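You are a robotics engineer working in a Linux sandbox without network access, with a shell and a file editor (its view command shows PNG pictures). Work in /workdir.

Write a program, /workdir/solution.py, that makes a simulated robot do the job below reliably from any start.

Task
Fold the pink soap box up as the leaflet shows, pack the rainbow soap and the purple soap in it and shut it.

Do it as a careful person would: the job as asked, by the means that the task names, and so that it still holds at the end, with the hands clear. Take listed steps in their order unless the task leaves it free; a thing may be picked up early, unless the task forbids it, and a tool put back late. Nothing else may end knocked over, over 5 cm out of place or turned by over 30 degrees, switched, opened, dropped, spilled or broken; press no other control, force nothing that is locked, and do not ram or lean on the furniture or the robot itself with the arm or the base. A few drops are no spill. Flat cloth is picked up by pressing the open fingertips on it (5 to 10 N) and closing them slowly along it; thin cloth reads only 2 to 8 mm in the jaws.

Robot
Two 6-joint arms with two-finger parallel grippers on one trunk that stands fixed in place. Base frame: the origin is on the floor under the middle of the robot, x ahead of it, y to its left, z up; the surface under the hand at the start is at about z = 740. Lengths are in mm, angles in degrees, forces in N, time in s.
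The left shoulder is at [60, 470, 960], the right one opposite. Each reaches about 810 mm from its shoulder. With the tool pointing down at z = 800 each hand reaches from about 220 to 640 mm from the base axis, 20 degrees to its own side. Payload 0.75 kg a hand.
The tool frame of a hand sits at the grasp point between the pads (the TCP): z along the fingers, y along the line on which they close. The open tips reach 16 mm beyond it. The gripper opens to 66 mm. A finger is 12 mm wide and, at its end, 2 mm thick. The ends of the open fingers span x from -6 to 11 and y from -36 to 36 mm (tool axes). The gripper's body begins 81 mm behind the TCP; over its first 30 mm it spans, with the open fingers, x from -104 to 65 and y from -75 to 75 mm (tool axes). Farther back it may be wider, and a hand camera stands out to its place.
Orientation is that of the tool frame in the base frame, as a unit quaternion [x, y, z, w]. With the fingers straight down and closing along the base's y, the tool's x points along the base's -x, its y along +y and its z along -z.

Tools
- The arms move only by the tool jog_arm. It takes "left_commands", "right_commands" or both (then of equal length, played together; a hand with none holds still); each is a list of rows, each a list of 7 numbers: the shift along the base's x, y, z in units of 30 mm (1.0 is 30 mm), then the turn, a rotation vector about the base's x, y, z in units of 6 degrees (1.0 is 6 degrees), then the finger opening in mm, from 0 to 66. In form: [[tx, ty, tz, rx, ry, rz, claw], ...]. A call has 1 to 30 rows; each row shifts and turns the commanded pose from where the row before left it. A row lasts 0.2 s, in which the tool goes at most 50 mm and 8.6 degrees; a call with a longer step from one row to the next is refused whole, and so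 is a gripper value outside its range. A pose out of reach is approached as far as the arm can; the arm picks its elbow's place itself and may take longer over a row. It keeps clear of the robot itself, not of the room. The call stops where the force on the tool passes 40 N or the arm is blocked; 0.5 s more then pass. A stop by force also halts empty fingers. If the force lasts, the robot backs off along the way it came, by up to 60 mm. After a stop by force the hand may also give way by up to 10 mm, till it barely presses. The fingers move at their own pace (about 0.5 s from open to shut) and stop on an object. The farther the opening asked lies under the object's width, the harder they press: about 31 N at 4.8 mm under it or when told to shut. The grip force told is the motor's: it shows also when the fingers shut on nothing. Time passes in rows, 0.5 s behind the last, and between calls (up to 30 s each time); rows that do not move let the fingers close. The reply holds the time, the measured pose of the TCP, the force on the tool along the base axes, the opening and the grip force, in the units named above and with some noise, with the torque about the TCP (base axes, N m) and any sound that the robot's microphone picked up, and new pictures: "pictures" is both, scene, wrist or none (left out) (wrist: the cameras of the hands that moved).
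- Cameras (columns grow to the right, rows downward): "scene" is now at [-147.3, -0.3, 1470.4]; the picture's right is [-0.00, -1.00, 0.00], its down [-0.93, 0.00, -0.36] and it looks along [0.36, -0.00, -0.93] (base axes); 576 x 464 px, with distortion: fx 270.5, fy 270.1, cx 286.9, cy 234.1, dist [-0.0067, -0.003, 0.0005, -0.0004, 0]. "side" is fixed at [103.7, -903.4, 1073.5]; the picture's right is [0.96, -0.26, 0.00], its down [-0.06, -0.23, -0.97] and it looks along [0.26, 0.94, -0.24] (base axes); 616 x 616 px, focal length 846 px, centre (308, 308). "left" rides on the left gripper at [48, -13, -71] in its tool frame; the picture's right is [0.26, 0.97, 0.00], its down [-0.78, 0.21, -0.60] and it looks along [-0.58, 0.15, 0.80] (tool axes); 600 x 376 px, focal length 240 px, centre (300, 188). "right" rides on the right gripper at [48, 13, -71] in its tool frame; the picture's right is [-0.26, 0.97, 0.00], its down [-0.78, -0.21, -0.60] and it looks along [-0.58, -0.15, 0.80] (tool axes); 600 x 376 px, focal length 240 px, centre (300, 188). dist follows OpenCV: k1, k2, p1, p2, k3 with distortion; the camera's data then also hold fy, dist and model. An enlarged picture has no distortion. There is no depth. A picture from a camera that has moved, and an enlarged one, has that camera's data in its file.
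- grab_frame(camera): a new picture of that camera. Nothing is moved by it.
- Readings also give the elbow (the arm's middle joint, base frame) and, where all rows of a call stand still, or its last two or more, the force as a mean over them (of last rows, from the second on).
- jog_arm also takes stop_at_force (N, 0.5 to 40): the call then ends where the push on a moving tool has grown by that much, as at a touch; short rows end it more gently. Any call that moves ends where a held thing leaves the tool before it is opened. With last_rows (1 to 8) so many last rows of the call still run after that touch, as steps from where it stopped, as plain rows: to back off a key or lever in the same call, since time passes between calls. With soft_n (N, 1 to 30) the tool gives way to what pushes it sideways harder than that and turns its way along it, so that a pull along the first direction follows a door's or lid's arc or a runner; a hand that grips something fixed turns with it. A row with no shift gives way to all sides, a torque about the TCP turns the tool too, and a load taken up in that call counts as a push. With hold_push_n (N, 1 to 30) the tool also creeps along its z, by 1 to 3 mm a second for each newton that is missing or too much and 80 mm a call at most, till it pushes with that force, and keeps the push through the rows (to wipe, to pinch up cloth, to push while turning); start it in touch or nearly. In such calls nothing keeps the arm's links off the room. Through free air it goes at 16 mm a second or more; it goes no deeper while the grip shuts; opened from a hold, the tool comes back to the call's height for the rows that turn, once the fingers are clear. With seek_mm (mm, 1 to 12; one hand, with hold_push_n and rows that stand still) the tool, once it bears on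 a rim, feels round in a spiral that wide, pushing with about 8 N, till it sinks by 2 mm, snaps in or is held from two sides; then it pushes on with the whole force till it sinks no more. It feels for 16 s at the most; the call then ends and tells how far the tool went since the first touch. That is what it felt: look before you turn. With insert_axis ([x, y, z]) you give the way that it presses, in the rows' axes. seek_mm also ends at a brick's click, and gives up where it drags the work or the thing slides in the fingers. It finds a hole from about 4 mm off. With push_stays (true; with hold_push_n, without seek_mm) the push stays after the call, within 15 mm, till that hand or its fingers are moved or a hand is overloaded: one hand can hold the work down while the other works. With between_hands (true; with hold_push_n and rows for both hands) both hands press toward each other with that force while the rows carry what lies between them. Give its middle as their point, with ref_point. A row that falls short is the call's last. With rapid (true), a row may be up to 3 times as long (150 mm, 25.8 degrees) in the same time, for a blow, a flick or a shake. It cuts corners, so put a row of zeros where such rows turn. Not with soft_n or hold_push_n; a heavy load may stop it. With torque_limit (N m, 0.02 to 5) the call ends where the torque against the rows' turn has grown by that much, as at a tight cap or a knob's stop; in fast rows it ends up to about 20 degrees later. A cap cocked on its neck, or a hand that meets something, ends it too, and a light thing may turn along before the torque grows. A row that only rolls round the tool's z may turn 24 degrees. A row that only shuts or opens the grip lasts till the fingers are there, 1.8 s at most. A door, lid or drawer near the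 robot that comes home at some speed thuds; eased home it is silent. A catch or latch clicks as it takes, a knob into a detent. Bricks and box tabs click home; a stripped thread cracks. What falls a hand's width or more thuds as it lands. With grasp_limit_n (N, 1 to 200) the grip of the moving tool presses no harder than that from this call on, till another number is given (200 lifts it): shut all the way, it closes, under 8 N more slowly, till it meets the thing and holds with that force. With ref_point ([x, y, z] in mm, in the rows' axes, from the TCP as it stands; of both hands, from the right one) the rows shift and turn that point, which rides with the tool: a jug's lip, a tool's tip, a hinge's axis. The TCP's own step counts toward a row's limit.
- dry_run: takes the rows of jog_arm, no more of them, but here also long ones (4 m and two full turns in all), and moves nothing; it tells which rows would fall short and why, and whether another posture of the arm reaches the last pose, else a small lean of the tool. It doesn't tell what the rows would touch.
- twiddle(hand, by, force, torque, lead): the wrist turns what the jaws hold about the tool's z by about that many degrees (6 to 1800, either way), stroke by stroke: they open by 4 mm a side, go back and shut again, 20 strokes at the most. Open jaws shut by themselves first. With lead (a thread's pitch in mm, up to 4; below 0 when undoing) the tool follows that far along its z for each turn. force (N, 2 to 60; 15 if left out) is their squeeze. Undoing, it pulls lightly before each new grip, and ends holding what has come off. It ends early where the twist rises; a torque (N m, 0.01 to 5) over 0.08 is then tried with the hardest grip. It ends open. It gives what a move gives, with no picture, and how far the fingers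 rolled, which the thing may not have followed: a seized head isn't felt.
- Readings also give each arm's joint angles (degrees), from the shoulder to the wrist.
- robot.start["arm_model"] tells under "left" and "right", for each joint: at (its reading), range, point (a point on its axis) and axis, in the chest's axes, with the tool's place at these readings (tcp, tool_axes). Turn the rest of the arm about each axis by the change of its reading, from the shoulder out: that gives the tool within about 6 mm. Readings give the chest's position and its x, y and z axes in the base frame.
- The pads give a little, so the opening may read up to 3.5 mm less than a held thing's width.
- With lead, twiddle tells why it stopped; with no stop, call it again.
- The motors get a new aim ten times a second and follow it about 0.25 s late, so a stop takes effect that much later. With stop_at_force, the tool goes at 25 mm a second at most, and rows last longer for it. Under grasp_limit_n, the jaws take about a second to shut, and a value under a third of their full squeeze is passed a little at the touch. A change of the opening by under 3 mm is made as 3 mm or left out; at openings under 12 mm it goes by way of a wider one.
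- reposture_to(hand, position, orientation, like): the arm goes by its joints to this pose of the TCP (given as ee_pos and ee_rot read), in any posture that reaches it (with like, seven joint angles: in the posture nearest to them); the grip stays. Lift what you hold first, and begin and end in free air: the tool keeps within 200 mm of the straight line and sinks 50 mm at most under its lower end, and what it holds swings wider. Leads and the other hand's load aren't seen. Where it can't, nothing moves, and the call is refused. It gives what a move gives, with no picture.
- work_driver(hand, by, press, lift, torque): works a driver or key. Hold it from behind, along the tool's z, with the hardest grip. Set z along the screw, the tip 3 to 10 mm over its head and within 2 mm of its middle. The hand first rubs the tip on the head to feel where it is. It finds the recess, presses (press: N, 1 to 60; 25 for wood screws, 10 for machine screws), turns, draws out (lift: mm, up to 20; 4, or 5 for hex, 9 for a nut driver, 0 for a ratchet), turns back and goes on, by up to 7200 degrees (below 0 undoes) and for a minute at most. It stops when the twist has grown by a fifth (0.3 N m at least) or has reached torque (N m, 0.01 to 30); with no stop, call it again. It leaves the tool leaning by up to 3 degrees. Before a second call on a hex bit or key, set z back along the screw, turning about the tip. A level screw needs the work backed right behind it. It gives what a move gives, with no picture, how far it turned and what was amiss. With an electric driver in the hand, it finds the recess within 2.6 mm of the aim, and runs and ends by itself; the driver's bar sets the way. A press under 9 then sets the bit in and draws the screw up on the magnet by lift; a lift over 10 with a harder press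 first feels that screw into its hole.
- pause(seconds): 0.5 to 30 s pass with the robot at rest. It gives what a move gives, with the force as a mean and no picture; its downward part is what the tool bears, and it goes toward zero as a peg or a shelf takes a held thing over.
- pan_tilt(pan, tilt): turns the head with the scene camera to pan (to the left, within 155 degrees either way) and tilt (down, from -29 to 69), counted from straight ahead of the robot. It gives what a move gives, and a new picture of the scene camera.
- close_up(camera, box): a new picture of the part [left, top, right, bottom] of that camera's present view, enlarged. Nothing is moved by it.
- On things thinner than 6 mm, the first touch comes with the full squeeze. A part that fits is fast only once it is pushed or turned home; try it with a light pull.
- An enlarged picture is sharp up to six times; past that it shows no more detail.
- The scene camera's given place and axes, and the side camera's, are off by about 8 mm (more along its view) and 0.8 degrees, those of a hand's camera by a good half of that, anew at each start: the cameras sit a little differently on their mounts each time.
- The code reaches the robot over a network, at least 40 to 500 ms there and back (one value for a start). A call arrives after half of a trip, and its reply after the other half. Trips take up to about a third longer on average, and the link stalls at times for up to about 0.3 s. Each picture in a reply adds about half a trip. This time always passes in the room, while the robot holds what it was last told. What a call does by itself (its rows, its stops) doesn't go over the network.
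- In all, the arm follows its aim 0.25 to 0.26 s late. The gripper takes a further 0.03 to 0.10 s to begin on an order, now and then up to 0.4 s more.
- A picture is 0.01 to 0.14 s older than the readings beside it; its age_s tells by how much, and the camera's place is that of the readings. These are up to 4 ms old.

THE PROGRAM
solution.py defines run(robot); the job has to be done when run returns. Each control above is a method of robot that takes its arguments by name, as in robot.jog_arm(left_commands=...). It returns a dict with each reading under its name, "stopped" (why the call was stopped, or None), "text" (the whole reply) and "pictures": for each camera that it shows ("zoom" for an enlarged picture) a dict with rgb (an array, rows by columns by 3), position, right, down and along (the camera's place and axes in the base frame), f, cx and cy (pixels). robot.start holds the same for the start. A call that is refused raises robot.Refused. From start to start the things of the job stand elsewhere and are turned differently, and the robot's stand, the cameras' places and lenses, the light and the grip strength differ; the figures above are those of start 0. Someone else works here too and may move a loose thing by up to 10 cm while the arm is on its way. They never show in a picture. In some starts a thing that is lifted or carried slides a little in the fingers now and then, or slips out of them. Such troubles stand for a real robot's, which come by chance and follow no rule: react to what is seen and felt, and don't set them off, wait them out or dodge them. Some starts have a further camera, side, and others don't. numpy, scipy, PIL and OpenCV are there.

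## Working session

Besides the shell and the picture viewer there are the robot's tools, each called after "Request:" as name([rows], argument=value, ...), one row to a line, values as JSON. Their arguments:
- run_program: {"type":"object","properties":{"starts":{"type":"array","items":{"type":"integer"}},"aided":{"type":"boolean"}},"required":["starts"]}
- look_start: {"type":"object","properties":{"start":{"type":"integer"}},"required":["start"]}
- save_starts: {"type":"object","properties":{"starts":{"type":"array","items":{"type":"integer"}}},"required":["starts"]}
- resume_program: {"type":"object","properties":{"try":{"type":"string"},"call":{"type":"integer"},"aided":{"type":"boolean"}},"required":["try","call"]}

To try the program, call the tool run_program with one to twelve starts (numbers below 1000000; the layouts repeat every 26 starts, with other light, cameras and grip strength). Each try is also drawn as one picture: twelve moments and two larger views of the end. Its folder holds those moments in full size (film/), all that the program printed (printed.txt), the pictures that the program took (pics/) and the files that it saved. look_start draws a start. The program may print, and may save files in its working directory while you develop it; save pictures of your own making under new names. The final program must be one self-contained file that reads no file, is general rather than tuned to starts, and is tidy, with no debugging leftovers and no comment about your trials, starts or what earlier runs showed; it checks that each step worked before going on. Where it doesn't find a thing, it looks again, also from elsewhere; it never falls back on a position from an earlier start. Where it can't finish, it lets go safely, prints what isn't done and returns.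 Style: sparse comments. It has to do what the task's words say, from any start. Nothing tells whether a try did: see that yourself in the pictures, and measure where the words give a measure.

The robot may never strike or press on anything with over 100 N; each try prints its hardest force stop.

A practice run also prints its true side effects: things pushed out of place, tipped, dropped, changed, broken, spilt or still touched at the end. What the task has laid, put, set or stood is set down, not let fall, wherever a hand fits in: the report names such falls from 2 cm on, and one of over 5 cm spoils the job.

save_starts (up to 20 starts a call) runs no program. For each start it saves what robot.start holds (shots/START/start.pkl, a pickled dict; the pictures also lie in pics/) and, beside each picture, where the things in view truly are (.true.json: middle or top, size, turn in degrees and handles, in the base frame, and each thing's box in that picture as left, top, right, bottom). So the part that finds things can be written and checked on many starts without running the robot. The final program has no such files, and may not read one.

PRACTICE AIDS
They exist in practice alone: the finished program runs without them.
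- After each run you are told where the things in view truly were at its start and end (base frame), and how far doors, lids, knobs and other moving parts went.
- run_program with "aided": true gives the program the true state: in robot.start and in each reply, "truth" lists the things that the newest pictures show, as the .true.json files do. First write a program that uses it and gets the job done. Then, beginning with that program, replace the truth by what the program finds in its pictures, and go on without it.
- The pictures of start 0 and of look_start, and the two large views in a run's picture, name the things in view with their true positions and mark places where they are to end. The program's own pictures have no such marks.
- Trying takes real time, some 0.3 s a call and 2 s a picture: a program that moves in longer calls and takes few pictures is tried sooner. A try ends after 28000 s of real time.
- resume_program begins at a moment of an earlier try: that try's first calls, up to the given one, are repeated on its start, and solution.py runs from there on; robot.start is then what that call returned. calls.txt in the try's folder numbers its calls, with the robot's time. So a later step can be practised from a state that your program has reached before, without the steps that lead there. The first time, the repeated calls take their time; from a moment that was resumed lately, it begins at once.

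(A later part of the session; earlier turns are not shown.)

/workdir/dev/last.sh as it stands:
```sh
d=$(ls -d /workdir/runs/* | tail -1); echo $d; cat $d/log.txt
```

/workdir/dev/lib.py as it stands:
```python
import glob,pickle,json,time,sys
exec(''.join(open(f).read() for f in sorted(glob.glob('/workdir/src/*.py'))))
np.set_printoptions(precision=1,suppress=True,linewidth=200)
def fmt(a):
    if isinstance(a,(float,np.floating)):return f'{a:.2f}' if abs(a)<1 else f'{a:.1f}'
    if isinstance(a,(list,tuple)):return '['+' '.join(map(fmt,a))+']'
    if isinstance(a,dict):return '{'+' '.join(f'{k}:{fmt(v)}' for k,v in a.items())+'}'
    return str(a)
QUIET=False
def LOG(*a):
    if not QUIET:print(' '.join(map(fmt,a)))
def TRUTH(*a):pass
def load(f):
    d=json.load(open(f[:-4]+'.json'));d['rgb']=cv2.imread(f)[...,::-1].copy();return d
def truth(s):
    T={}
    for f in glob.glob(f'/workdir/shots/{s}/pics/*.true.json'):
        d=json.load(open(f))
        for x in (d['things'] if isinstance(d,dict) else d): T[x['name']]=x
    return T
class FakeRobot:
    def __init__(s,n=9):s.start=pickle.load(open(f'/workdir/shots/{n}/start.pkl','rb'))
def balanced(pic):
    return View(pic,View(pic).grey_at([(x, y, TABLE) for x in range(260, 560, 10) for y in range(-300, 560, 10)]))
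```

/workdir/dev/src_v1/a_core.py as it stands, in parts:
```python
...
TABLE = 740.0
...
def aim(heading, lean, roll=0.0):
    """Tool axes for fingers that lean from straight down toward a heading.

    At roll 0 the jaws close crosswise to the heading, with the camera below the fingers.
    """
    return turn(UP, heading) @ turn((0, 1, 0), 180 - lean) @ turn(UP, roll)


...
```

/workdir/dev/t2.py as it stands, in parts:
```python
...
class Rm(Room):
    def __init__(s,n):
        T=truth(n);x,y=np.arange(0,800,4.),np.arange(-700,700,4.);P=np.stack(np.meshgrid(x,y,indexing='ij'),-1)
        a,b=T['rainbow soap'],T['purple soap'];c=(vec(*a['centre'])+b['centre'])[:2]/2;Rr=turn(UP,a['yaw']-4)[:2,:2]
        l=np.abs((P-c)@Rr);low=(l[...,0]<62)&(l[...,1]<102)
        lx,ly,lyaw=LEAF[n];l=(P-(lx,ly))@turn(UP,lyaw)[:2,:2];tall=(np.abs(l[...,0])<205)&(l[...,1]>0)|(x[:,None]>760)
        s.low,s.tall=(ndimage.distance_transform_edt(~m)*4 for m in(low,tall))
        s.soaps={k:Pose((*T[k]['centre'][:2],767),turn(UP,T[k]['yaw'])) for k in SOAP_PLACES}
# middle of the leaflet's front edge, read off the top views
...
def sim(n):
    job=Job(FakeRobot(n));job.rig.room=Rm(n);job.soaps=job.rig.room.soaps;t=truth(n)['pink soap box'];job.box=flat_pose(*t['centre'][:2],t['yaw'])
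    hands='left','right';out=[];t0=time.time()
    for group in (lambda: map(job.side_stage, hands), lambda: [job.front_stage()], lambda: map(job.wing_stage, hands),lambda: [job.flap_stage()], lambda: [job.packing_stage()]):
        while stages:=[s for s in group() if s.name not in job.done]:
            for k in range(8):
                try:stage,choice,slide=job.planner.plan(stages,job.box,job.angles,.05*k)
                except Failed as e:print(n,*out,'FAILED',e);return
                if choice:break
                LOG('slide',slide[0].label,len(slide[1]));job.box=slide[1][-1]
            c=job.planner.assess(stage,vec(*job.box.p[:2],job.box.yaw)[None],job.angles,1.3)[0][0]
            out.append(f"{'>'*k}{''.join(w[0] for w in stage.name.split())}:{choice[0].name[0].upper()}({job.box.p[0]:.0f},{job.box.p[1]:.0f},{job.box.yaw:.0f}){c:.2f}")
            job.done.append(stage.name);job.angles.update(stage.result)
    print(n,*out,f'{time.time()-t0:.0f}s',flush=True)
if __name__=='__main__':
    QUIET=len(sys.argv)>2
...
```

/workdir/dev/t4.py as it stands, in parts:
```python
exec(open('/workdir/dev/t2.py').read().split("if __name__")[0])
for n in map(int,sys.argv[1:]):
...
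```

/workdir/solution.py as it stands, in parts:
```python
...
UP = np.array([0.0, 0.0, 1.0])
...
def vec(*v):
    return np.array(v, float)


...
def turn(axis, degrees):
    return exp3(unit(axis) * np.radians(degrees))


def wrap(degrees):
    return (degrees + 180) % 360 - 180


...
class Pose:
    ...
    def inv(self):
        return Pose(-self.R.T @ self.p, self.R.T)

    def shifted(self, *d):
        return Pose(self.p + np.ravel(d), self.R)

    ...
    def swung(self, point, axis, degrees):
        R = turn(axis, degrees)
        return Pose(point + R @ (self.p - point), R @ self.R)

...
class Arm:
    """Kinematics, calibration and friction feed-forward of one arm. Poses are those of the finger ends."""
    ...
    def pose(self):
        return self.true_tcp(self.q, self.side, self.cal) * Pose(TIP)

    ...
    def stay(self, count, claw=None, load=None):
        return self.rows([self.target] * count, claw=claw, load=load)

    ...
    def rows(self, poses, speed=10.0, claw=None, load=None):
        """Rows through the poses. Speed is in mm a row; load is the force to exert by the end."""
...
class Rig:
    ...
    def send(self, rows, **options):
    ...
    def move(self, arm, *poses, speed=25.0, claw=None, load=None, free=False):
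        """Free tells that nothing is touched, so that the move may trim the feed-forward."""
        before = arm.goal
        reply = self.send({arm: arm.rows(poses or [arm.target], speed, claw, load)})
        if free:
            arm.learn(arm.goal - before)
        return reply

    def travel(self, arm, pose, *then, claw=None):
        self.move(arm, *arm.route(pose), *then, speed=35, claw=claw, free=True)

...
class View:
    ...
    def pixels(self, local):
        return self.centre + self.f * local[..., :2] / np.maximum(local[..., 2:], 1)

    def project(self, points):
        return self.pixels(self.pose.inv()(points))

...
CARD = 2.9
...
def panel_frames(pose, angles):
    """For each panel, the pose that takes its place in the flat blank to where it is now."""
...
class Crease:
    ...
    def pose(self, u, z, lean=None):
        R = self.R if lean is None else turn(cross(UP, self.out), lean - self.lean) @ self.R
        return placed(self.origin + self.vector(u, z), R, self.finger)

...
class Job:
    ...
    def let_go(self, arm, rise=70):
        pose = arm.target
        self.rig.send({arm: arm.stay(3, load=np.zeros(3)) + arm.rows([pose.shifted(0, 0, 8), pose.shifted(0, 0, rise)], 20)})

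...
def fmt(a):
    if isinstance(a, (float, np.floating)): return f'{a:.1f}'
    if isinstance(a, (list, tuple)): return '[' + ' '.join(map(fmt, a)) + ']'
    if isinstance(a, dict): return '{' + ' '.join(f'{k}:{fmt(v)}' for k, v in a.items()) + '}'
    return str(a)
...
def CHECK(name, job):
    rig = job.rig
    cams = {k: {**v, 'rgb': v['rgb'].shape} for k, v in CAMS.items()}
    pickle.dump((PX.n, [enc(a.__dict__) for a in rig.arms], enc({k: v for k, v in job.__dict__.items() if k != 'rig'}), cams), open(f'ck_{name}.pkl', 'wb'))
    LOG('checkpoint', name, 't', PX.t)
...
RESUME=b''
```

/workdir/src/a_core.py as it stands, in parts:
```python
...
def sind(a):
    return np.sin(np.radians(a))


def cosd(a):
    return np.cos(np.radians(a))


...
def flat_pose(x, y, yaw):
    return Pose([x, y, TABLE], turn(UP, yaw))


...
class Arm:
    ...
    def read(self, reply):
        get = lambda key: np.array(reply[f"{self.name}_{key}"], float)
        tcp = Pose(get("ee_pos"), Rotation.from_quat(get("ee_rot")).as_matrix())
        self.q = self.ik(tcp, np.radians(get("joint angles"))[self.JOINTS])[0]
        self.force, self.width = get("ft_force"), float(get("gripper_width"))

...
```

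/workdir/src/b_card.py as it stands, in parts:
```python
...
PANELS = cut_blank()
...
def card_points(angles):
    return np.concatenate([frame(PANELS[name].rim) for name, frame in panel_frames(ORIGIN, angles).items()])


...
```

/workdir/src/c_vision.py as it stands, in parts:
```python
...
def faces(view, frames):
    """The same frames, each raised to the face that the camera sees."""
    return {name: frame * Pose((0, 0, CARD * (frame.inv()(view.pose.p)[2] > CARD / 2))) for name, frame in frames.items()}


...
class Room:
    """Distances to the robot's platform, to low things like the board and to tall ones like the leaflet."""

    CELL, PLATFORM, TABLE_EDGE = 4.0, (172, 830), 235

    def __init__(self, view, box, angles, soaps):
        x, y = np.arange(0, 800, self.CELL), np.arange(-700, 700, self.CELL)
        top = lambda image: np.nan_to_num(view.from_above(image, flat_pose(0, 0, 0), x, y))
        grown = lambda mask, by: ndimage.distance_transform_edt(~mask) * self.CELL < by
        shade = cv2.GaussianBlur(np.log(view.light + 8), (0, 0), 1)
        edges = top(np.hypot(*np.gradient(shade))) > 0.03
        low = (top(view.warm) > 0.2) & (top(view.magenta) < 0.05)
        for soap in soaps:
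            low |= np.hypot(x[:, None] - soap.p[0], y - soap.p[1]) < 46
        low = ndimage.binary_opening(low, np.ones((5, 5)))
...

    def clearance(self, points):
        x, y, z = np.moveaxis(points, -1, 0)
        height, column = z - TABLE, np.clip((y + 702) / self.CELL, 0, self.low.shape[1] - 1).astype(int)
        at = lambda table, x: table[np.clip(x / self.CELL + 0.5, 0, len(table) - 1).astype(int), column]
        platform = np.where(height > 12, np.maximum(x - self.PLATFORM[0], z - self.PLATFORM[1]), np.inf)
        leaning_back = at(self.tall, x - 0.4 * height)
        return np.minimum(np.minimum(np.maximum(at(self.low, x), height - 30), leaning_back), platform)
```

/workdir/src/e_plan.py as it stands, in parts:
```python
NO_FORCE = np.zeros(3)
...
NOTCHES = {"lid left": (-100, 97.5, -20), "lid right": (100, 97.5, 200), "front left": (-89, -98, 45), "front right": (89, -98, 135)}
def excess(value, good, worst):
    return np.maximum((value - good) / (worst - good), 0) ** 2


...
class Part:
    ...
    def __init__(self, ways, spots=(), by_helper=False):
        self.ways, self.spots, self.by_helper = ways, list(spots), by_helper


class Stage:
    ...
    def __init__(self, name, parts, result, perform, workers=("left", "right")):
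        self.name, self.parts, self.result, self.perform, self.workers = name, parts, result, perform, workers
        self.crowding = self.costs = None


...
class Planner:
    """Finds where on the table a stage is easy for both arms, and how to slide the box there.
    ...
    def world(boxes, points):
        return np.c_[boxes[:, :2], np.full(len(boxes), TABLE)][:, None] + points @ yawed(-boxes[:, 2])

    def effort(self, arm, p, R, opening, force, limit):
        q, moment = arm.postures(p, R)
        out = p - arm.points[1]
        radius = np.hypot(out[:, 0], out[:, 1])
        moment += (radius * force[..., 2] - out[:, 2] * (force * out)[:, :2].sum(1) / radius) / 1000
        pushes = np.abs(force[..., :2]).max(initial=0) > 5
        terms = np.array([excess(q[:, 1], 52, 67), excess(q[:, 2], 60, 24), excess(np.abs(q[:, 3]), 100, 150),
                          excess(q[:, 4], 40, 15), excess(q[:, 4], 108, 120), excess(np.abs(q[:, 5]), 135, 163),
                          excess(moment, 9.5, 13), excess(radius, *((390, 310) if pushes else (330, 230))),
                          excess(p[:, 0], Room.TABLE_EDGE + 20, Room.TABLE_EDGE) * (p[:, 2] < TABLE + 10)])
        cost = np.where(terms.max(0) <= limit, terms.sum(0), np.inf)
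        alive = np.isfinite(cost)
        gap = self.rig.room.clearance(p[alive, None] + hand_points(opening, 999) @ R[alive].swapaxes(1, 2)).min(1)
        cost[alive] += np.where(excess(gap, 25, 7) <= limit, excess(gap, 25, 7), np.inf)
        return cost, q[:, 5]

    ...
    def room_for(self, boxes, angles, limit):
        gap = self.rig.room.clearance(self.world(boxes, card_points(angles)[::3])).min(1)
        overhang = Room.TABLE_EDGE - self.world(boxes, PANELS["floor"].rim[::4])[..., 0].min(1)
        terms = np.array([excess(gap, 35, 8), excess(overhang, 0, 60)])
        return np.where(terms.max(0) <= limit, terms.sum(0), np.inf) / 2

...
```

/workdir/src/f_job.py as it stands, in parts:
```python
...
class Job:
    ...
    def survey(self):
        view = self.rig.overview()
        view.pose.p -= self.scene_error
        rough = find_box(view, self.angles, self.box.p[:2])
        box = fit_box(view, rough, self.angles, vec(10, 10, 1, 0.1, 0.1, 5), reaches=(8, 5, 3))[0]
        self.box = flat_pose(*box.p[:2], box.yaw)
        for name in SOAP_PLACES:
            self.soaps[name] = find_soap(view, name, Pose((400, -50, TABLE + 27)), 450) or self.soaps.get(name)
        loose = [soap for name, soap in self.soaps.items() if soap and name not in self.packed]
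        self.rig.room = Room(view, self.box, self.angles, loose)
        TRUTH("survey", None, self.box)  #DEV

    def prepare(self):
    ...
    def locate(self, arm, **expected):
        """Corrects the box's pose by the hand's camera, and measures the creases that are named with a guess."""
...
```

View /workdir/dev/m.png

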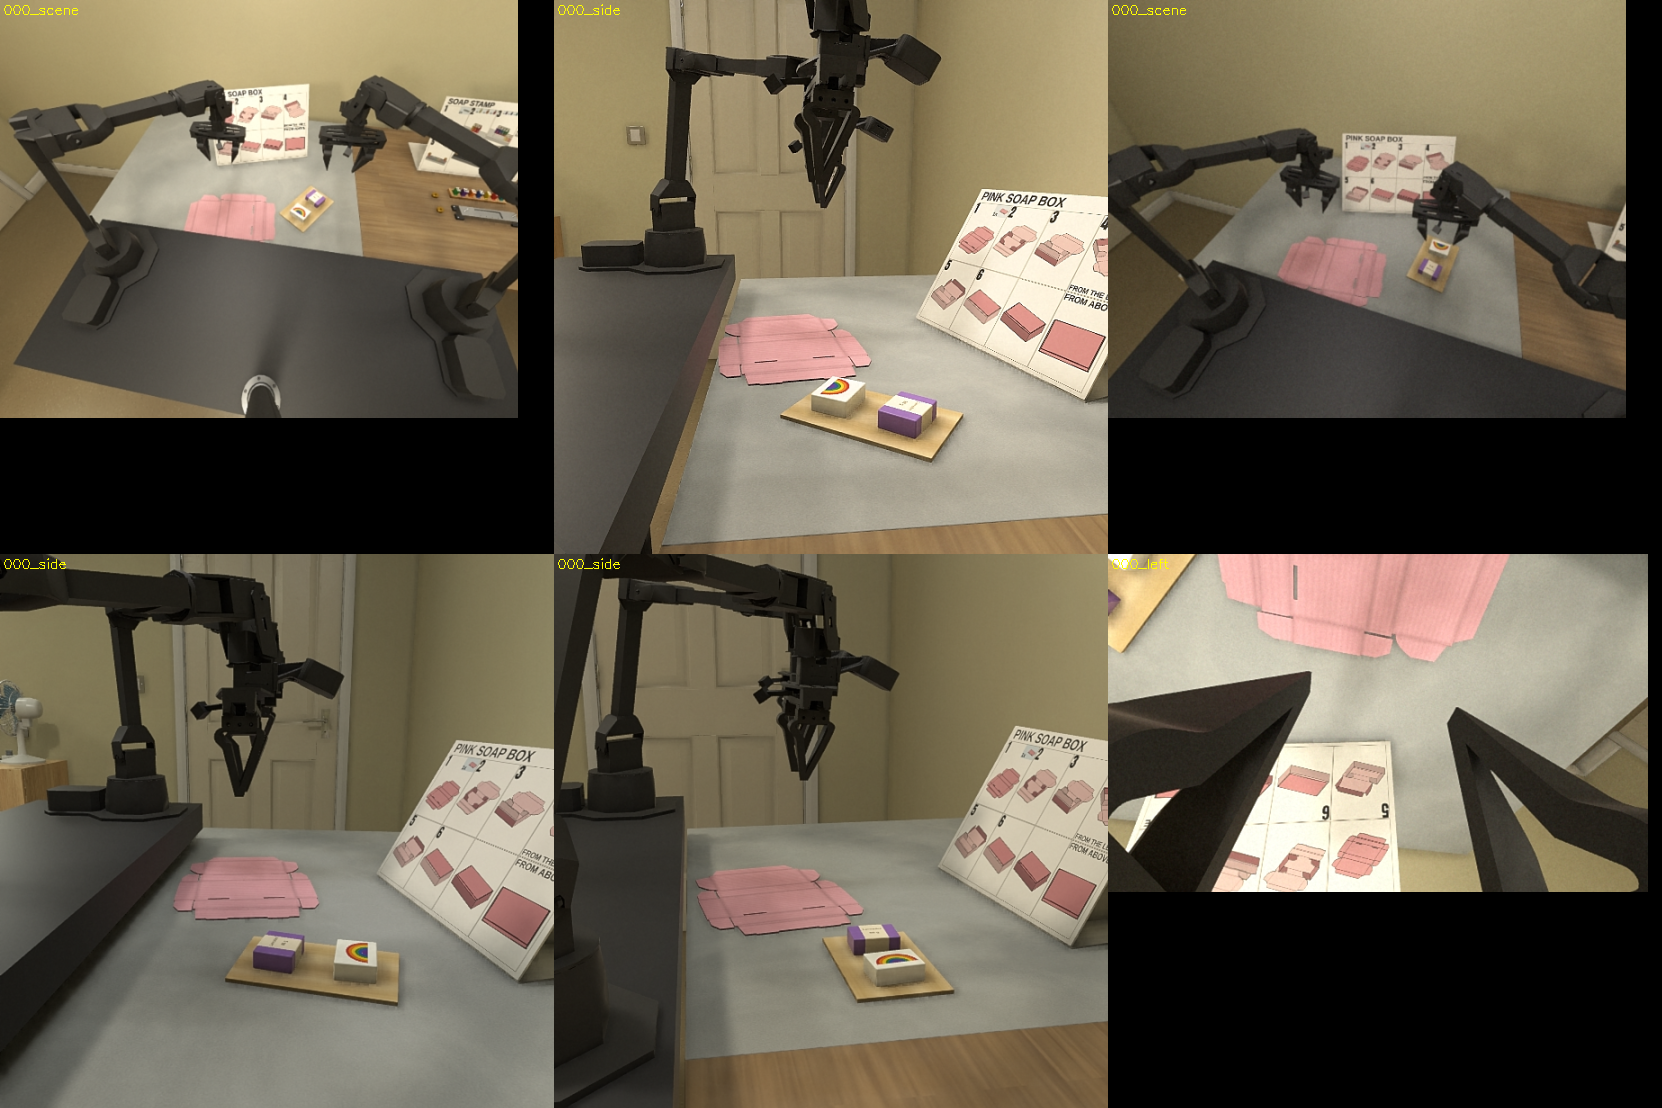

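```bash
cd /workdir && python3 - <<'E'
p='src/c_vision.py';s=open(p).read()
s=s.replace("    CELL, PLATFORM, TABLE_EDGE = 4.0, (172, 830), 235\n\n    def __init__(self, view, box, angles, soaps):\n","    CELL, PLATFORM = 4.0, (172, 830)\n\n    def __init__(self, view, box, angles, soaps, on_table):\n        self.on_table = on_table\n")
s=s.replace("    def clearance(self, points):",'''    def overhang(self, points):
        """How far points may lie beyond the table's near edge, which the platform hides."""
        y = np.arange(-700, 700, 10)
        edge = (self.on_table[:, :1] + 0.27 * np.abs(self.on_table[:, 1:2] - y)).min(0) - 10
        return np.interp(points[..., 1], y, np.minimum(edge, 235)) - points[..., 0]

    def clearance(self, points):''')
open(p,'w').write(s)
p='src/e_plan.py';s=open(p).read()
s=s.replace("excess(p[:, 0], Room.TABLE_EDGE + 20, Room.TABLE_EDGE) * (p[:, 2] < TABLE + 10)","excess(self.rig.room.overhang(p), -20, 0) * (p[:, 2] < TABLE + 10)")
s=s.replace("overhang = Room.TABLE_EDGE - self.world(boxes, PANELS[\"floor\"].rim[::4])[..., 0].min(1)","overhang = self.rig.room.overhang(self.world(boxes, PANELS[\"floor\"].rim[::4])).max(1)").replace("excess(overhang, 0, 60)","excess(overhang, -10, 40)")
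open(p,'w').write(s)
p='src/f_job.py';s=open(p).read()
s=s.replace("        self.rig.room = Room(view, self.box, self.angles, loose)","        on_table = self.rig.room.on_table if self.done else self.box(card_points({}))\n        self.rig.room = Room(view, self.box, self.angles, loose, on_table)")
open(p,'w').write(s)
p='dev/t2.py';s=open(p).read()
s=s.replace("        s.soaps={k","        t=T['pink soap box'];s.on_table=flat_pose(*t['centre'][:2],t['yaw'])(card_points({}))\n        s.soaps={k")
open(p,'w').write(s)
E
cat > dev/t5.py <<'E'
exec(open('/workdir/dev/t2.py').read().split("if __name__")[0])
K=list(product(range(-180,180,30),(8,22,34),(0,90,-90,180)));RS=np.array([aim(*k) for k in K])
for n in map(int,sys.argv[1:]):
    job=Job(FakeRobot(n));job.rig.room=Rm(n);t=truth(n)['pink soap box'];b=flat_pose(*t['centre'][:2],t['yaw']);P=job.planner;print(n)
    for name,(x,y,h) in NOTCHES.items():
        p=b((x-12*cosd(h),y-12*sind(h),0))
        for arm in job.rig.arms:
            c=P.effort(arm,np.tile(p,(len(K),1)),RS,0,NO_FORCE,1.3)[0]
            if c.min()<2 and (arm.sign*(p[1]-b.p[1])>0):print('  ',name,p[:2].round(),arm.name,*[f'{K[i]}{c[i]:.1f}'.replace(' ','') for i in np.argsort(c)[:7] if c[i]<2])
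E
python3 dev/t5.py 6 7 12 16 20 13
```

```text
6
   lid right [423. 360.] left (-180,8,90)0.0 (-180,8,-90)0.0 (-180,22,-90)0.0 (-180,22,90)0.0 (-150,8,180)0.0 (-150,8,90)0.0 (-150,8,-90)0.0
   front left [245. 125.] right (120,34,0)0.3 (120,34,90)0.3 (120,22,90)0.7 (90,22,90)0.7 (90,34,90)1.0 (120,22,180)1.1 (120,22,0)1.2
7
   lid left [203. 205.] left (-180,34,180)0.4 (-180,34,90)0.4 (-180,34,-90)0.4 (-150,34,-90)0.5 (150,34,90)0.5 (-180,22,90)0.6 (-180,22,-90)0.6
   lid right [423. 236.] left (-180,8,90)0.0 (-180,8,-90)0.0 (-180,8,180)0.0 (-180,22,90)0.0 (-180,22,180)0.0 (-180,22,-90)0.0 (-150,8,180)0.0
   front left [245.   1.] right (-180,8,0)0.0 (150,22,90)0.0 (150,34,90)0.0 (150,34,0)0.0 (150,22,0)0.0 (150,8,0)0.0 (120,34,90)0.0
   front right [438.  28.] right (60,22,0)0.1 (60,22,-90)0.2 (60,22,90)0.2 (30,22,0)0.2 (30,22,90)0.3 (30,22,-90)0.3 (30,34,180)0.3
12
   lid right [241. 158.] right (120,34,90)1.6 (120,34,180)1.7 (120,34,0)1.7 (90,34,90)1.8
   front left [476. 335.] left (-180,8,90)0.0 (-180,8,-90)0.0 (-180,8,180)0.0 (-180,22,90)0.0 (-180,22,180)0.0 (-180,22,-90)0.0 (-150,8,180)0.0
   front right [283. 362.] left (-180,22,-90)0.7 (-180,22,180)0.7 (-180,22,90)0.7 (-180,34,90)0.7 (-180,34,-90)0.7 (-180,34,180)0.7 (-150,22,-90)0.7
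16
   lid left [183. 244.] left (-180,34,-90)0.9 (-180,34,90)0.9 (-180,34,180)1.2 (-180,34,0)1.8 (-180,22,-90)1.9 (-180,22,90)1.9 (-180,22,180)2.0
   lid right [404. 268.] left (-180,8,90)0.0 (-180,8,-90)0.0 (-180,8,180)0.0 (-180,22,90)0.0 (-180,22,180)0.0 (-180,22,-90)0.0 (-180,34,-90)0.0
   front left [218.  39.] right (-180,8,0)0.0 (150,34,0)0.0 (150,22,90)0.2 (150,22,0)0.2 (-180,22,0)0.3 (-180,22,180)0.4 (-180,22,90)0.5
   front right [412.  59.] right (60,22,0)0.3 (60,22,-90)0.3 (60,22,90)0.3 (30,22,90)0.5 (30,22,180)0.6 (30,22,-90)0.7 (30,22,0)0.7
20
   lid right [296. 103.] right (60,22,90)0.1 (60,22,0)0.1 (90,22,90)0.1 (90,22,0)0.1 (90,22,180)0.3 (30,22,0)0.3 (90,34,0)0.3
   front left [338. 395.] left (-180,22,-90)0.2 (-180,22,180)0.2 (-180,22,90)0.2 (-180,34,90)0.2 (-180,34,-90)0.2 (-180,34,180)0.2 (-150,22,-90)0.2
   front right [182. 277.] left (-180,34,-90)1.5 (-180,34,90)1.5 (-180,34,180)1.8
13
   lid left [477. 265.] left (-150,8,0)0.0 (-90,22,180)0.0 (-90,8,0)0.0 (-90,8,180)0.0 (-90,22,0)0.0 (60,8,180)0.0 (60,34,90)0.0
   lid right [356.  78.] right (30,34,0)0.1 (30,34,-90)0.1 (60,22,0)0.1 (60,22,90)0.2 (60,22,-90)0.2 (90,22,180)0.2 (30,22,180)0.2
   front left [295. 367.] left (-180,22,-90)0.5 (-180,22,180)0.5 (-180,22,90)0.5 (-180,34,90)0.5 (-180,34,-90)0.5 (-180,34,180)0.5 (-150,22,-90)0.5
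```

```bash
cd /workdir && grep -ln "drag\|slide" dev/*.py; cat dev/x1.py dev/x2.py | head -60
```

```text
dev/t2.py
dev/x5.py
dev/x7.py
def experiment(job):
    rig=job.rig;L,R=rig.arms
    for a in rig.arms: rig.move(a,rest_pose(a),speed=40,free=True)
    score,blank=find_blank(rig.grab('scene'))
    job.box=calibrate(rig,blank);TRUTH('cal')
    CHECK('cal',job)
    B=job.box
    # stiffness and height by touch
    for a,x in((L,-30),(R,30)):
        for hd,ln in((50,10),(90,35)):
            p=Pose(B((x,0,CARD)),aim(-hd*a.sign,ln))
            rig.move(a,p.shifted(0,0,25),claw=0,free=True);LOG('err',a.pose.p-a.target.p)
            rig.move(a,p.shifted(0,0,8),speed=5,free=True);LOG('err',a.pose.p-a.target.p,a.force)
            for z in(4,2,0,-2):
                rig.move(a,p.shifted(0,0,z),speed=2);LOG(z,'at',a.pose.p-p.p,a.force)
            for F in((0,0,-10),(0,0,-20),(6,0,-20),(0,6,-20),(0,0,-20)):
                rig.move(a,load=F);LOG(F,'at',a.pose.p-p.p,a.force)
            rig.move(a,p.shifted(0,0,25),load=(0,0,0))
        rig.move(a,rest_pose(a),speed=40,free=True)
    TRUTH('end','scene')
def seebox(job,a,tag=''):
    v=look(job.rig,a);B,n,_=fit_edges(v,job.box,edge_samples(OUTLINE),vec(15,15,1.5,.4,.4,5))
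    job.box=B;LOG('box',tag,B.p,B.yaw,n);return B
def experiment(job):
    rig=job.rig;L,R=rig.arms;B=job.box
    p=Pose(B((10,0,CARD)),aim(90,35))
    rig.move(R,p.shifted(0,0,25),claw=0,free=True);rig.move(R,p.shifted(0,0,3),speed=4);rig.move(R,load=(0,0,-28))
    for lean,down,push,sp,top in((10,5,6,4,25),(10,5,11,4,25),(0,8,11,4,25),(25,5,11,4,25),(10,5,15,4,25),(10,5,11,8,40)):
        T=aim(B.yaw,lean,-90);f=(0,33,0);d=B.R[:,0];zf=2*sind(lean)
        rig.move(L,placed(B((-130,0,50)),T,f),claw=66,free=True);B=seebox(job,L,f'--- {lean,down,push,sp,top}');B.p[2]=TABLE
        rig.move(L,placed(B((-126,0,8)),T,f),speed=6,free=True)
        at=lambda:B.inv()(L.pose(f))
        rig.move(L,placed(B((-126,0,zf)),T,f),speed=3,load=-down*UP)
        rig.move(L,placed(B((-122.7,0,zf)),T,f),speed=2,load=-down*UP+push*d);LOG('in',at(),L.force)
        rows=[]
        for a in np.arange(5,top+1,5):
            rad=d*cosd(a)-UP*sind(a);tan=d*sind(a)+UP*cosd(a)
            if a%(sp*1.25)==0: rows+=L.rows(L.trace([placed(B((-86.5-36.2*cosd(a),0,zf+36.2*sind(a))),T,f)],10),None,push*rad+1.5*tan)
        rig.send({L:rows});LOG(a,at(),L.force);TRUTH(a,'left')
        if PX.truth.get('left side',{}).get('now',0)>10:
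            for a in (45,70,90):
                rad=d*cosd(a)-UP*sind(a)
                rig.move(L,placed(B((-86.5-34*cosd(a),0,zf+34*sind(a))),T,f),speed=4,load=push*rad*(a<50));LOG(a,at(),L.force);TRUTH(a,'left')
        rig.move(L,placed(B((-135,0,35)),T,f),speed=5,load=(0,0,0));TRUTH('off','left')
        if PX.truth.get('left side',{}).get('now',0)>3:break
    rig.robot.pause(seconds=10);TRUTH('later','left')
    CHECK('lift',job)
```

```bash
cd /workdir && cat dev/e1.py dev/e2.py | cut -c1-200 | head -50; cat runs/001*/printed.txt runs/002*/printed.txt runs/003*/printed.txt 2>/dev/null | cut -c1-160 | head -50
```

```text
def run(robot):
    b=Bot(robot)
    T=truth(robot.start);print(T['pink soap box'])
    c=np.array(T['pink soap box']['centre'])
    b.zoom('side',c+[-60,-120,0],50)
    b.zoom('side',c+[60,-120,0],50)
    b.zoom('side',b.pos('left')+[0,0,30],80)
    b.go('left',b.p['left']+[0,200,0])
    b.go('left',b.p['left']+[0,0,0])
    b.go('left',b.p['left']+[0,0,0])
    b.go('left',b.p['left']+[0,2,0])
    b.go('left',b.p['left']+[0,2,0])
    b.go('left',b.p['left']+[0,-2,0])
    b.go('left',b.p['left']+[0,-2,0])
    b.go('left',b.p['left']+[0,-2,0])
    b.go('left',b.p['left']+[0,-2,0])
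    b.go('left',b.p['left']+[0,-2,0])
    b.go('left',b.p['left']+[0,-2,0])
    b.go('left',b.p['left']+[0,-2,0])
    b.go('left',[350,350,1000])
    b.go('right',[330,-120,850],toolR([0,0,-1],[1,0,0]),pictures='both')
    r=b.zoom('side',b.pos('right')+[0,0,35],75)
    b.go('right',None,toolR([0,0,-1],[0,1,0]),claw=0,pictures='wrist')
    r=b.zoom('side',b.pos('right')+[0,0,35],75)
    b.go('right',[380,50,900],toolR([0,0.6,-.8],[-1,0,0]),claw=66,pictures='both')
    print(b.last['text'])
    print(b.last.keys())
def run(robot):
    b=Bot(robot)
    T=truth(robot.start)['pink soap box']
    c=np.array(T['centre']);c[2]=740;a=np.radians(T['yaw'])
    B=np.array([[np.cos(a),-np.sin(a),0],[np.sin(a),np.cos(a),0],[0,0,1]])
    W=lambda x,y,z:c+B@[x,y,z]
    def tilt(az,t,flip=1):
        az,t=np.radians([az,t]);d=np.array([np.cos(az),np.sin(az),0])
        z=d*np.sin(t)+[0,0,-np.cos(t)];y=-d*np.cos(t)+[0,0,-np.sin(t)]
        return B@toolR(z,flip*y)
    def look(tag,cam='left'):
        r=robot.grab_frame(camera=cam);T=truth(r)
        print(tag,{k:v for k,v in angles(r).items() if abs(v)>0.5},[T[k]['centre']+[T[k]['yaw'],T[k]['tilt']] for k in T if k=='pink soap box'])
    RL=tilt(0,50);RR=tilt(180,30,-1)
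    tipL=lambda p,R=RL:p-R@[0,35,16]
    b.go('left',tipL(W(-145,0,80)),RL)
    b.go('right',W(20,0,60)-RR@[0,0,16],RR,claw=0)
    b.go('right',W(20,0,15)-RR@[0,0,16])
    for z in (8,4,0,-4,-8): b.go('right',W(20,0,z)-RR@[0,0,16],tag='press')
    b.go('left',tipL(W(-145,0,15)))
    for z in (8,4,0,-3): b.go('left',tipL(W(-145,0,z)),tag='down')
    look('before')
    for x in (-135,-128,-122,-116,-110,-104):
t: 2.0
left_ee_pos: [372.9, 372.4, 1059.4]
left_ee_rot: [0.001, 1.0, 0.001, -0.01]
left_ft_force: [5.8, -2.0, 1.1]
left_wrist_torque: [-0.08, -0.14, -0.03]
left_gripper_width: 65.9
left_grip_force: 0.1
left_joint angles: [17.1, -5.2, 0.0, 96.2, 0.3, 90.2, 17.0]
left_elbow: [91.0, 461.2, 1263.9]
right_ee_pos: [340.0, -284.6, 1053.4]
right_ee_rot: [0.0, 1.0, -0.003, -0.006]
right_ft_force: [5.3, 2.9, 0.9]
right_wrist_torque: [0.06, -0.18, -0.02]
right_gripper_width: 65.9
right_grip_force: 0.1
right_joint angles: [33.4, -4.0, 0.0, 95.9, 0.2, 88.8, 33.3]
right_elbow: [91.9, -449.0, 1263.1]
left joints allow a turn about the tool's z of: [190.0, -150.0]
right joints allow a turn about the tool's z of: [140.0, -200.0]
chest position: [0.2, 0.0, 959.8]
chest axes: [[1.0, 0.0, 0.0], [0.0, 1.0, 0.0], [0.0, 0.0, 1.0]]
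head pan, tilt: [8.8, 55.1]
3.81 times; it has an f, cx and cy of its own (461, 576, 3)
['Refused', '__class__', '__delattr__', '__dict__', '__dir__', '__doc__', '__eq__', '__firstlineno__', '__format__', '__ge__', '__getattr__', '__getattribute__'
```

```bash
cd /workdir && cat > dev/harness.py <<'E'


import pickle, base64, traceback, time
np.set_printoptions(precision=1, suppress=True, linewidth=200)
VERBOSE, STRICT, SEEN, CAMS, PX = True, False, {}, {}, None
class Proxy:
    def __init__(s, robot, n):
        s._r, s.n, s.start, s.Refused, s.truth, s.t, s.aided = robot, n, robot.start, robot.Refused, {}, 0, 'truth' in robot.start
        s.note(robot.start)
    def note(s, r):
        t = r.get('truth'); t = t['things'] if isinstance(t, dict) else t
        s.t = r.get('t', s.t)
        if t and r.get('pictures'): s.truth = {x['name'].replace('pink soap box ', ''): x for x in t}
    def __getattr__(s, name):
        def call(**k):
            s.n += 1
            r = getattr(s._r, name)(**k); s.note(r); s.last = r
            if name == 'jog_arm':
                L = [l[:200] for l in r['text'].split('\n') if not l.startswith(('left','right','t:','chest','head'))]
                if any(w in l for l in L for w in ('short', 'itself', 'reach', 'clear', 'heard')): LOG('TEXT', L[:3])
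            return r
        return call
def fmt(a):
    if isinstance(a, (float, np.floating)): return f'{a:.2f}' if 0 < abs(a) < 1 else f'{a:.1f}' if abs(a) < 100 else f'{a:.0f}'
    if isinstance(a, (list, tuple)): return '[' + ' '.join(map(fmt, a)) + ']'
    if isinstance(a, dict): return '{' + ' '.join(f'{k}:{fmt(v)}' for k, v in a.items()) + '}'
    return str(a)
def LOG(*a):
    with open('log.txt', 'a') as f: f.write(f'#{PX.n} ' + ' '.join(map(fmt, a)) + '\n')
def MORE(*a):
    with open('log.txt', 'rb+') as f: f.seek(-1, 2); f.write((' | ' + ' '.join(map(fmt, a)) + '\n').encode())
def short(n): return ''.join(w[0] for w in n.split()).upper() if n not in ('lid',) else 'LID'
def TRUTH(tag='', cam=None, box=None):
    if not PX.aided or (cam and not VERBOSE): return
    if cam: PX.grab_frame(camera=cam)
    T = PX.truth; b = T.get('pink soap box')
    new = {n: x['now'] for n, x in T.items() if abs(x.get('now', 0) - SEEN.get(n, 0)) > 0.9}
    SEEN.update(new); out = [{short(n): v for n, v in new.items()}] if new else []
    if b:
        now = vec(*b['centre'][:2], b['yaw'], b['tilt'])
        if box: out += ['err', vec(*(box.p[:2] - now[:2]), wrap(box.yaw - now[2]))]
        if np.abs(now - SEEN.get(0, 0)).max() > 1.5: out += ['at', now]; SEEN[0] = now
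    (LOG if tag else MORE)(tag, *out)
def SOAPLOG(name, pose):
    t = PX.truth.get(name)
    if PX.aided and t and pose: MORE('err', pose.p - vec(*t['centre'][:2], t['centre'][2] + 12), (pose.yaw - t['yaw'] + 45) % 90 - 45)
def KEEP(view, box, angles):
    im = np.ascontiguousarray(view.rgb[..., ::-1]); to = view.pose.inv()
    for name, face in faces(view, panel_frames(box, angles)).items():
        rim = (to * face)(PANELS[name].rim); rim = rim[rim[:, 2] > 15]
        if len(rim) > 2: cv2.polylines(im, [np.round(view.pixels(rim) * 16).astype(np.int32)], True, (0, 255, 0), 1, cv2.LINE_AA, 4)
    cv2.imwrite(f'o{PX.n:04d}.jpg', im)
    pickle.dump((enc(view.pose), enc(box), angles, JOB.rig.grey), open(f'o{PX.n:04d}.pkl', 'wb'))
class Quit(Exception): pass
def GIVE_UP():
    if STRICT: raise Quit
def ZOOM(cam, P, half):
    c = CAMS[cam]; v = View(c); u = v.project(np.array(P, float)); r = v.f * half / v.pose.inv()(P)[2]
    H, W = c['rgb'].shape[:2]; a = H / W; u = np.clip(u, [r, r * a], [W - r, H - r * a])
    return PX.close_up(camera=cam, box=[float(u[0] - r), float(u[1] - r * a), float(u[0] + r), float(u[1] + r * a)])
def enc(o):
    if isinstance(o, Pose): return ('Pose', o.p, o.R)
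    if isinstance(o, Room): return ('Room', {k: v.astype(np.float16) for k, v in o.__dict__.items()})
    if isinstance(o, dict): return {k: enc(v) for k, v in o.items()}
    if isinstance(o, list): return [enc(v) for v in o]
    if type(o) is tuple: return ('Tuple', [enc(v) for v in o])
    return o
def dec(o):
    if isinstance(o, tuple) and o[0] == 'Pose': return Pose(o[1], o[2])
    if isinstance(o, tuple) and o[0] == 'Tuple': return tuple(dec(v) for v in o[1])
    if isinstance(o, tuple) and o[0] == 'Room':
        r = Room.__new__(Room); r.__dict__.update({k: v.astype(float) for k, v in o[1].items()}); return r
    if isinstance(o, dict): return {k: dec(v) for k, v in o.items()}
    if isinstance(o, list): return [dec(v) for v in o]
    return o
def CHECK(name, job):
    import zlib
    rig = job.rig
    cams = {k: {**v, 'rgb': v['rgb'].shape} for k, v in CAMS.items()}
    state = (PX.n, [enc(a.__dict__) for a in rig.arms], enc({k: v for k, v in job.__dict__.items() if k not in ('rig', 'robot', 'planner')}), cams, enc(rig.room), rig.grey, SEEN)
    open(f'ck_{name}.pkl', 'wb').write(zlib.compress(pickle.dumps(state)))
    LOG('==', name, 't', PX.t, 'real', round(time.time() - T0))
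def run(robot):
    global PX, JOB, T0
    import zlib
    T0 = time.time()
    if RESUME:
        n, arms, state, cams, room, grey, seen = pickle.loads(zlib.decompress(base64.b64decode(RESUME)))
        PX = Proxy(robot, n); rig = Rig.__new__(Rig); rig.robot, rig.room, rig.grey = PX, dec(room), grey; SEEN.update(seen)
        rig.left, rig.right = rig.arms = [Arm.__new__(Arm), Arm.__new__(Arm)]
        for a, d in zip(rig.arms, arms): a.__dict__.update(dec(d))
        CAMS.update({k: {**v, 'rgb': np.zeros(v['rgb'], np.uint8)} for k, v in cams.items()})
        job = Job.__new__(Job); job.robot, job.rig, job.planner = PX, rig, Planner(rig); job.__dict__.update(dec(state))
    else:
        PX = Proxy(robot, 0); job = Job(PX); CAMS.update({k: v for k, v in robot.start['pictures'].items() if k in ('side', 'scene')})
    JOB = job
    try:
        experiment(job)
    except Quit:
        print('QUIT', job.done)
    except Exception:
        LOG(traceback.format_exc()[-900:]); print('EXC', job.done)
    LOG('end t', PX.t, 'real', round(time.time() - T0))
def ang(n, cam='left'):
    if cam: PX.grab_frame(camera=cam)
    return PX.truth.get(n, {}).get('now', -99)
E
cat > dev/build.py <<'E'
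import sys,glob,base64,pickle,os,zlib
src=''.join(open(f).read() for f in sorted(glob.glob('/workdir/src/*.py')))
ck=open(sys.argv[2],'rb').read() if len(sys.argv)>2 else b''
open('/workdir/solution.py','w').write(src+open('/workdir/dev/harness.py').read()+open(sys.argv[1]).read()+f'\nRESUME={base64.b64encode(ck)!r}\n')
compile(open('/workdir/solution.py').read(),'s','exec')
if ck: print('resume call',pickle.loads(zlib.decompress(ck))[0])
E
cat > dev/y1.py <<'E'
def experiment(job):
    rig=job.rig;L,R=rig.arms
    job.prepare();job.done.append('measuring');CHECK('ready',job)
    for F,w in((8,66),(18,66),(8,30)):
        p=job.box*Pose((0,40,CARD),turn(UP,-job.box.yaw)@aim(-90,4,0))
        rig.travel(L,p.shifted(0,0,60),claw=w);job.locate(L)
        rig.send({L:L.rows([p.shifted(0,0,8)],15)+L.rows([p],4)+L.stay(4,load=-F*UP)});TRUTH('pressed','left')
        rig.move(L,p.shifted(25,0,0),speed=5);LOG(L.pose.p-p.p);TRUTH('','left')
        rig.move(L,p.shifted(25,0,0).swung(p.p+(25,0,0),UP,15),speed=5);LOG(L.pose.p-p.p);TRUTH('','left')
        rig.move(L,p,speed=5);LOG(L.pose.p-p.p);TRUTH('','left')
        job.let_go(L)
E
python3 dev/build.py dev/y1.py
```

```text
(no output)
```

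Request:
run_program(starts=[9], aided=true)

```text
start 9: the program ran to its end; ended at 174 s after 78 calls; force stops 0; side effects: none; picture: runs/061_start9/film.png
truly, at the start (base frame, mm): pink soap box middle [322.0, 53.0, 741.0], turned -87.0 degrees; rainbow soap middle [406.0, -261.0, 758.0], turned -165.0 degrees; pink soap box inside top [323.0, 53.0, 743.0], turned -87.0 degrees; purple soap middle [424.0, -355.0, 758.0], turned -172.0 degrees; soap board middle [415.0, -308.0, 743.0], turned -169.0 degrees; pink soap box right front ear middle [256.0, -54.0, 741.0], turned to 0.0 degrees (shut 90.0, open 0.0); pink soap box front wall middle [252.0, 50.0, 741.0], turned to -0.0 degrees (shut 90.0, open 0.0); pink soap box right side middle [326.0, -52.0, 741.0], turned to 0.0 degrees (shut 90.0, open 0.0); pink soap box wall top middle [231.0, 49.0, 741.0], turned to -0.0 degrees (shut 90.0, open 0.0); pink soap box inner wall middle [210.0, 48.0, 741.0], turned to -0.0 degrees (shut 90.0, open 0.0); pink soap box right back ear middle [395.0, -48.0, 741.0], turned to 0.0 degrees (shut 90.0, open 0.0); pink soap box back wall middle [391.0, 56.0, 741.0], turned to -0.0 degrees (shut 90.0, open 0.0); pink soap box left front ear middle [247.0, 154.0, 741.0], turned to 0.0 degrees (shut 90.0, open 0.0); pink soap box left side middle [317.0, 158.0, 741.0], turned to 0.0 degrees (shut 90.0, open 0.0); pink soap box right lid wing middle [462.0, -36.0, 741.0], turned to 0.0 degrees (shut 90.0, open 0.0); pink soap box lid middle [456.0, 59.0, 741.0], turned to -0.0 degrees (shut 90.0, open 0.0)
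truly, at the end (base frame, mm): pink soap box middle [334.0, 55.0, 741.0], turned -91.0 degrees; rainbow soap middle [406.0, -261.0, 758.0], turned -165.0 degrees; pink soap box inside top [336.0, 55.0, 743.0], turned -91.0 degrees; purple soap middle [424.0, -355.0, 758.0], turned -172.0 degrees; pink soap box back wall middle [404.0, 54.0, 742.0], turned to 0.0 degrees (shut 90.0, open 0.0); pink soap box lid middle [468.0, 52.0, 742.0], turned to 0.0 degrees (shut 90.0, open 0.0); pink soap box front wall middle [264.0, 57.0, 742.0], turned to 0.0 degrees (shut 90.0, open 0.0); pink soap box right side middle [332.0, -49.0, 742.0], turned to 0.2 degrees (shut 90.0, open 0.0); pink soap box right back ear middle [401.0, -50.0, 742.0], turned to 0.2 degrees (shut 90.0, open 0.0); pink soap box left side middle [336.0, 160.0, 742.0], turned to 0.3 degrees (shut 90.0, open 0.0); pink soap box left back ear middle [405.0, 158.0, 742.0], turned to 0.4 degrees (shut 90.0, open 0.0); pink soap box wall top middle [243.0, 57.0, 742.0], turned to -0.0 degrees (shut 90.0, open 0.0); pink soap box right lid wing middle [468.0, -42.0, 742.0], turned to 0.1 degrees (shut 90.0, open 0.0); pink soap box right front ear middle [261.0, -47.0, 742.0], turned to 0.0 degrees (shut 90.0, open 0.0); pink soap box left lid wing middle [473.0, 147.0, 742.0], turned to 0.1 degrees (shut 90.0, open 0.0); pink soap box inner wall middle [222.0, 58.0, 742.0], turned to -0.0 degrees (shut 90.0, open 0.0)
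truly, parts that move: pink soap box right front ear turns from 90 (shut) to 0 (open) degrees: 0 at the start, 0 to 0 on the way, 0 at the end; pink soap box front wall turns from 90 (shut) to 0 (open) degrees: -0 at the start, -0 to -0 on the way, 0 at the end; pink soap box right side turns from 90 (shut) to 0 (open) degrees: 0 at the start, 0 to 0.2 on the way, 0.2 at the end; pink soap box wall top turns from 90 (shut) to 0 (open) degrees: -0 at the start, -0 to -0 on the way, -0 at the end; pink soap box inner wall turns from 90 (shut) to 0 (open) degrees: -0 at the start, -0 to -0 on the way, -0 at the end; pink soap box right back ear turns from 90 (shut) to 0 (open) degrees: 0 at the start, 0 to 0.2 on the way, 0.2 at the end; pink soap box back wall turns from 90 (shut) to 0 (open) degrees: -0 at the start, -0 to 0.1 on the way, 0 at the end; pink soap box left front ear turns from 90 (shut) to 0 (open) degrees: 0 at the start, 0 to 0 on the way, 0 at the end
```

```bash
cd /workdir && sh dev/last.sh
```

```text
/workdir/runs/061_start9
#4 find_box 1.1 [345 57.0 -87.0]
#4 soap rainbow soap 19 [ 422.8 -253.7  767. ] -168
#4 soap purple soap 20 [ 438.1 -344.9  767. ] 8.0
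#4 survey err [21.7  5.8 -0.8] at [322.  53. -87.   0.]
#7 shot left 178 [-32.2  -0.3  10.2] [160.5 158.9 144.7]
#9 shot left 205 [-15.6  -2.9  16.7] [166.5 164.2 150.1]
#11 shot left 201 [-17.8  -4.8  16.7] [146.9 145.3 131. ]
#13 shot left 199 [-25.3  -2.3  15.4] [180.7 176.9 162.1]
#15 shot left 157 [-17.8  11.7   1. ] [150.1 147.8 133. ]
#15 detour left [24.1 30.3]
#17 shot left 128 [  1.9 -11.9 -12.9] [174.4 172.3 157.7]
#19 shot left 171 [-31.9   0.1   8.6] [149.2 147.8 134. ]
#24 shot right 178 [-30.5   5.7  10.5] [183.9 182.1 165.8]
#27 shot right 209 [-19.8   0.7  15.1] [170.6 168.8 152.6]
#30 shot right 205 [-15.9  -0.9  13.3] [169.7 168.8 152.6]
#33 shot right 193 [-25.9   4.9  15.3] [177.  175.5 158.8]
#36 shot right 180 [-32.3  -0.2   4.6] [177.2 175.9 158.8]
#39 shot right 180 [-32.5   0.8   4.6] [161.4 160.1 144.1]
#42 shot right 165 [-28.5   4.    9.9] [160.  159.  143.9]
#43 calib 14 208 [327.5  46.9 740. ] -88.1 [[ 1.4  1.2 -1.4 -3.1 -1.2  0.6 -0.1 -0.1 -0.1 -0.1 -0.1 -0.   0.  -0.1 -5.5 -0.4  7.9 -0.2  0.1  0.2] [-0.7  0.3  0.5 -2.   0.4 -1.9 -0.1 -0.1 -0.2 -0.1 -0.1 -0.1 -0.  -0.  -0.1 -0.9  4.3  0.4 -0.  -0.3]] [ 0.4  0.2  0.4  0.1 -0.4 -0.3 -1.2  0.4  0.7 -0.8  1.3  1.4 -1.   0.7 -0.6 -0.1]
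#45 find_box 1.1 [327 45.0 -87.0]
#45 soap rainbow soap 19 [ 407.2 -265.7  767. ] -166
#45 soap purple soap 20 [ 422.4 -356.9  767. ] 8.0
#45 survey err [ 5.4 -6.2 -0.7]
#45 == ready t 131 real 106
#47 locate left 101 1.00 [-2.7  1.2 -0.9] {} |  err [ 2.8 -5.  -0.8]
#49 pressed
#50 [20.  -1.3 -1.9] |  at [343.  52. -87.   0.]
#52 [22.3  2.9 -3.9] |  at [345.  49. -86.   0.]
#54 [ 0.5  2.8 -3.6] |  at [329.  51. -88.   0.]
#58 locate left 104 1.00 [ 6.1 -2.7 -0.1] {} |  err [ 2.9 -5.7 -0.5]
#60 pressed
#61 [15.  -2.6 -2.2] |  at [345.  49. -88.   0.]
#63 [18.7  5.6 -4. ] |  at [349.  50. -87.   0.]
#65 [ 1.5  5.2 -3.6] |  at [334.  55. -91.   0.]
#69 locate left 84 1.00 [ 2.2  4.2 -0.9] {} |  err [ 1.1 -5.5 -0.6] at [332.  55. -91.   0.]
#71 pressed
#72 [18.8 -0.9 -2.5] |  at [350.  52. -91.   0.]
#74 [22.   2.8 -3.8] |  at [352.  52. -91.   0.]
#76 [-0.5  2.6 -3.3] |  at [335.  55. -91.   0.]
#78 end t 174 real 149
```

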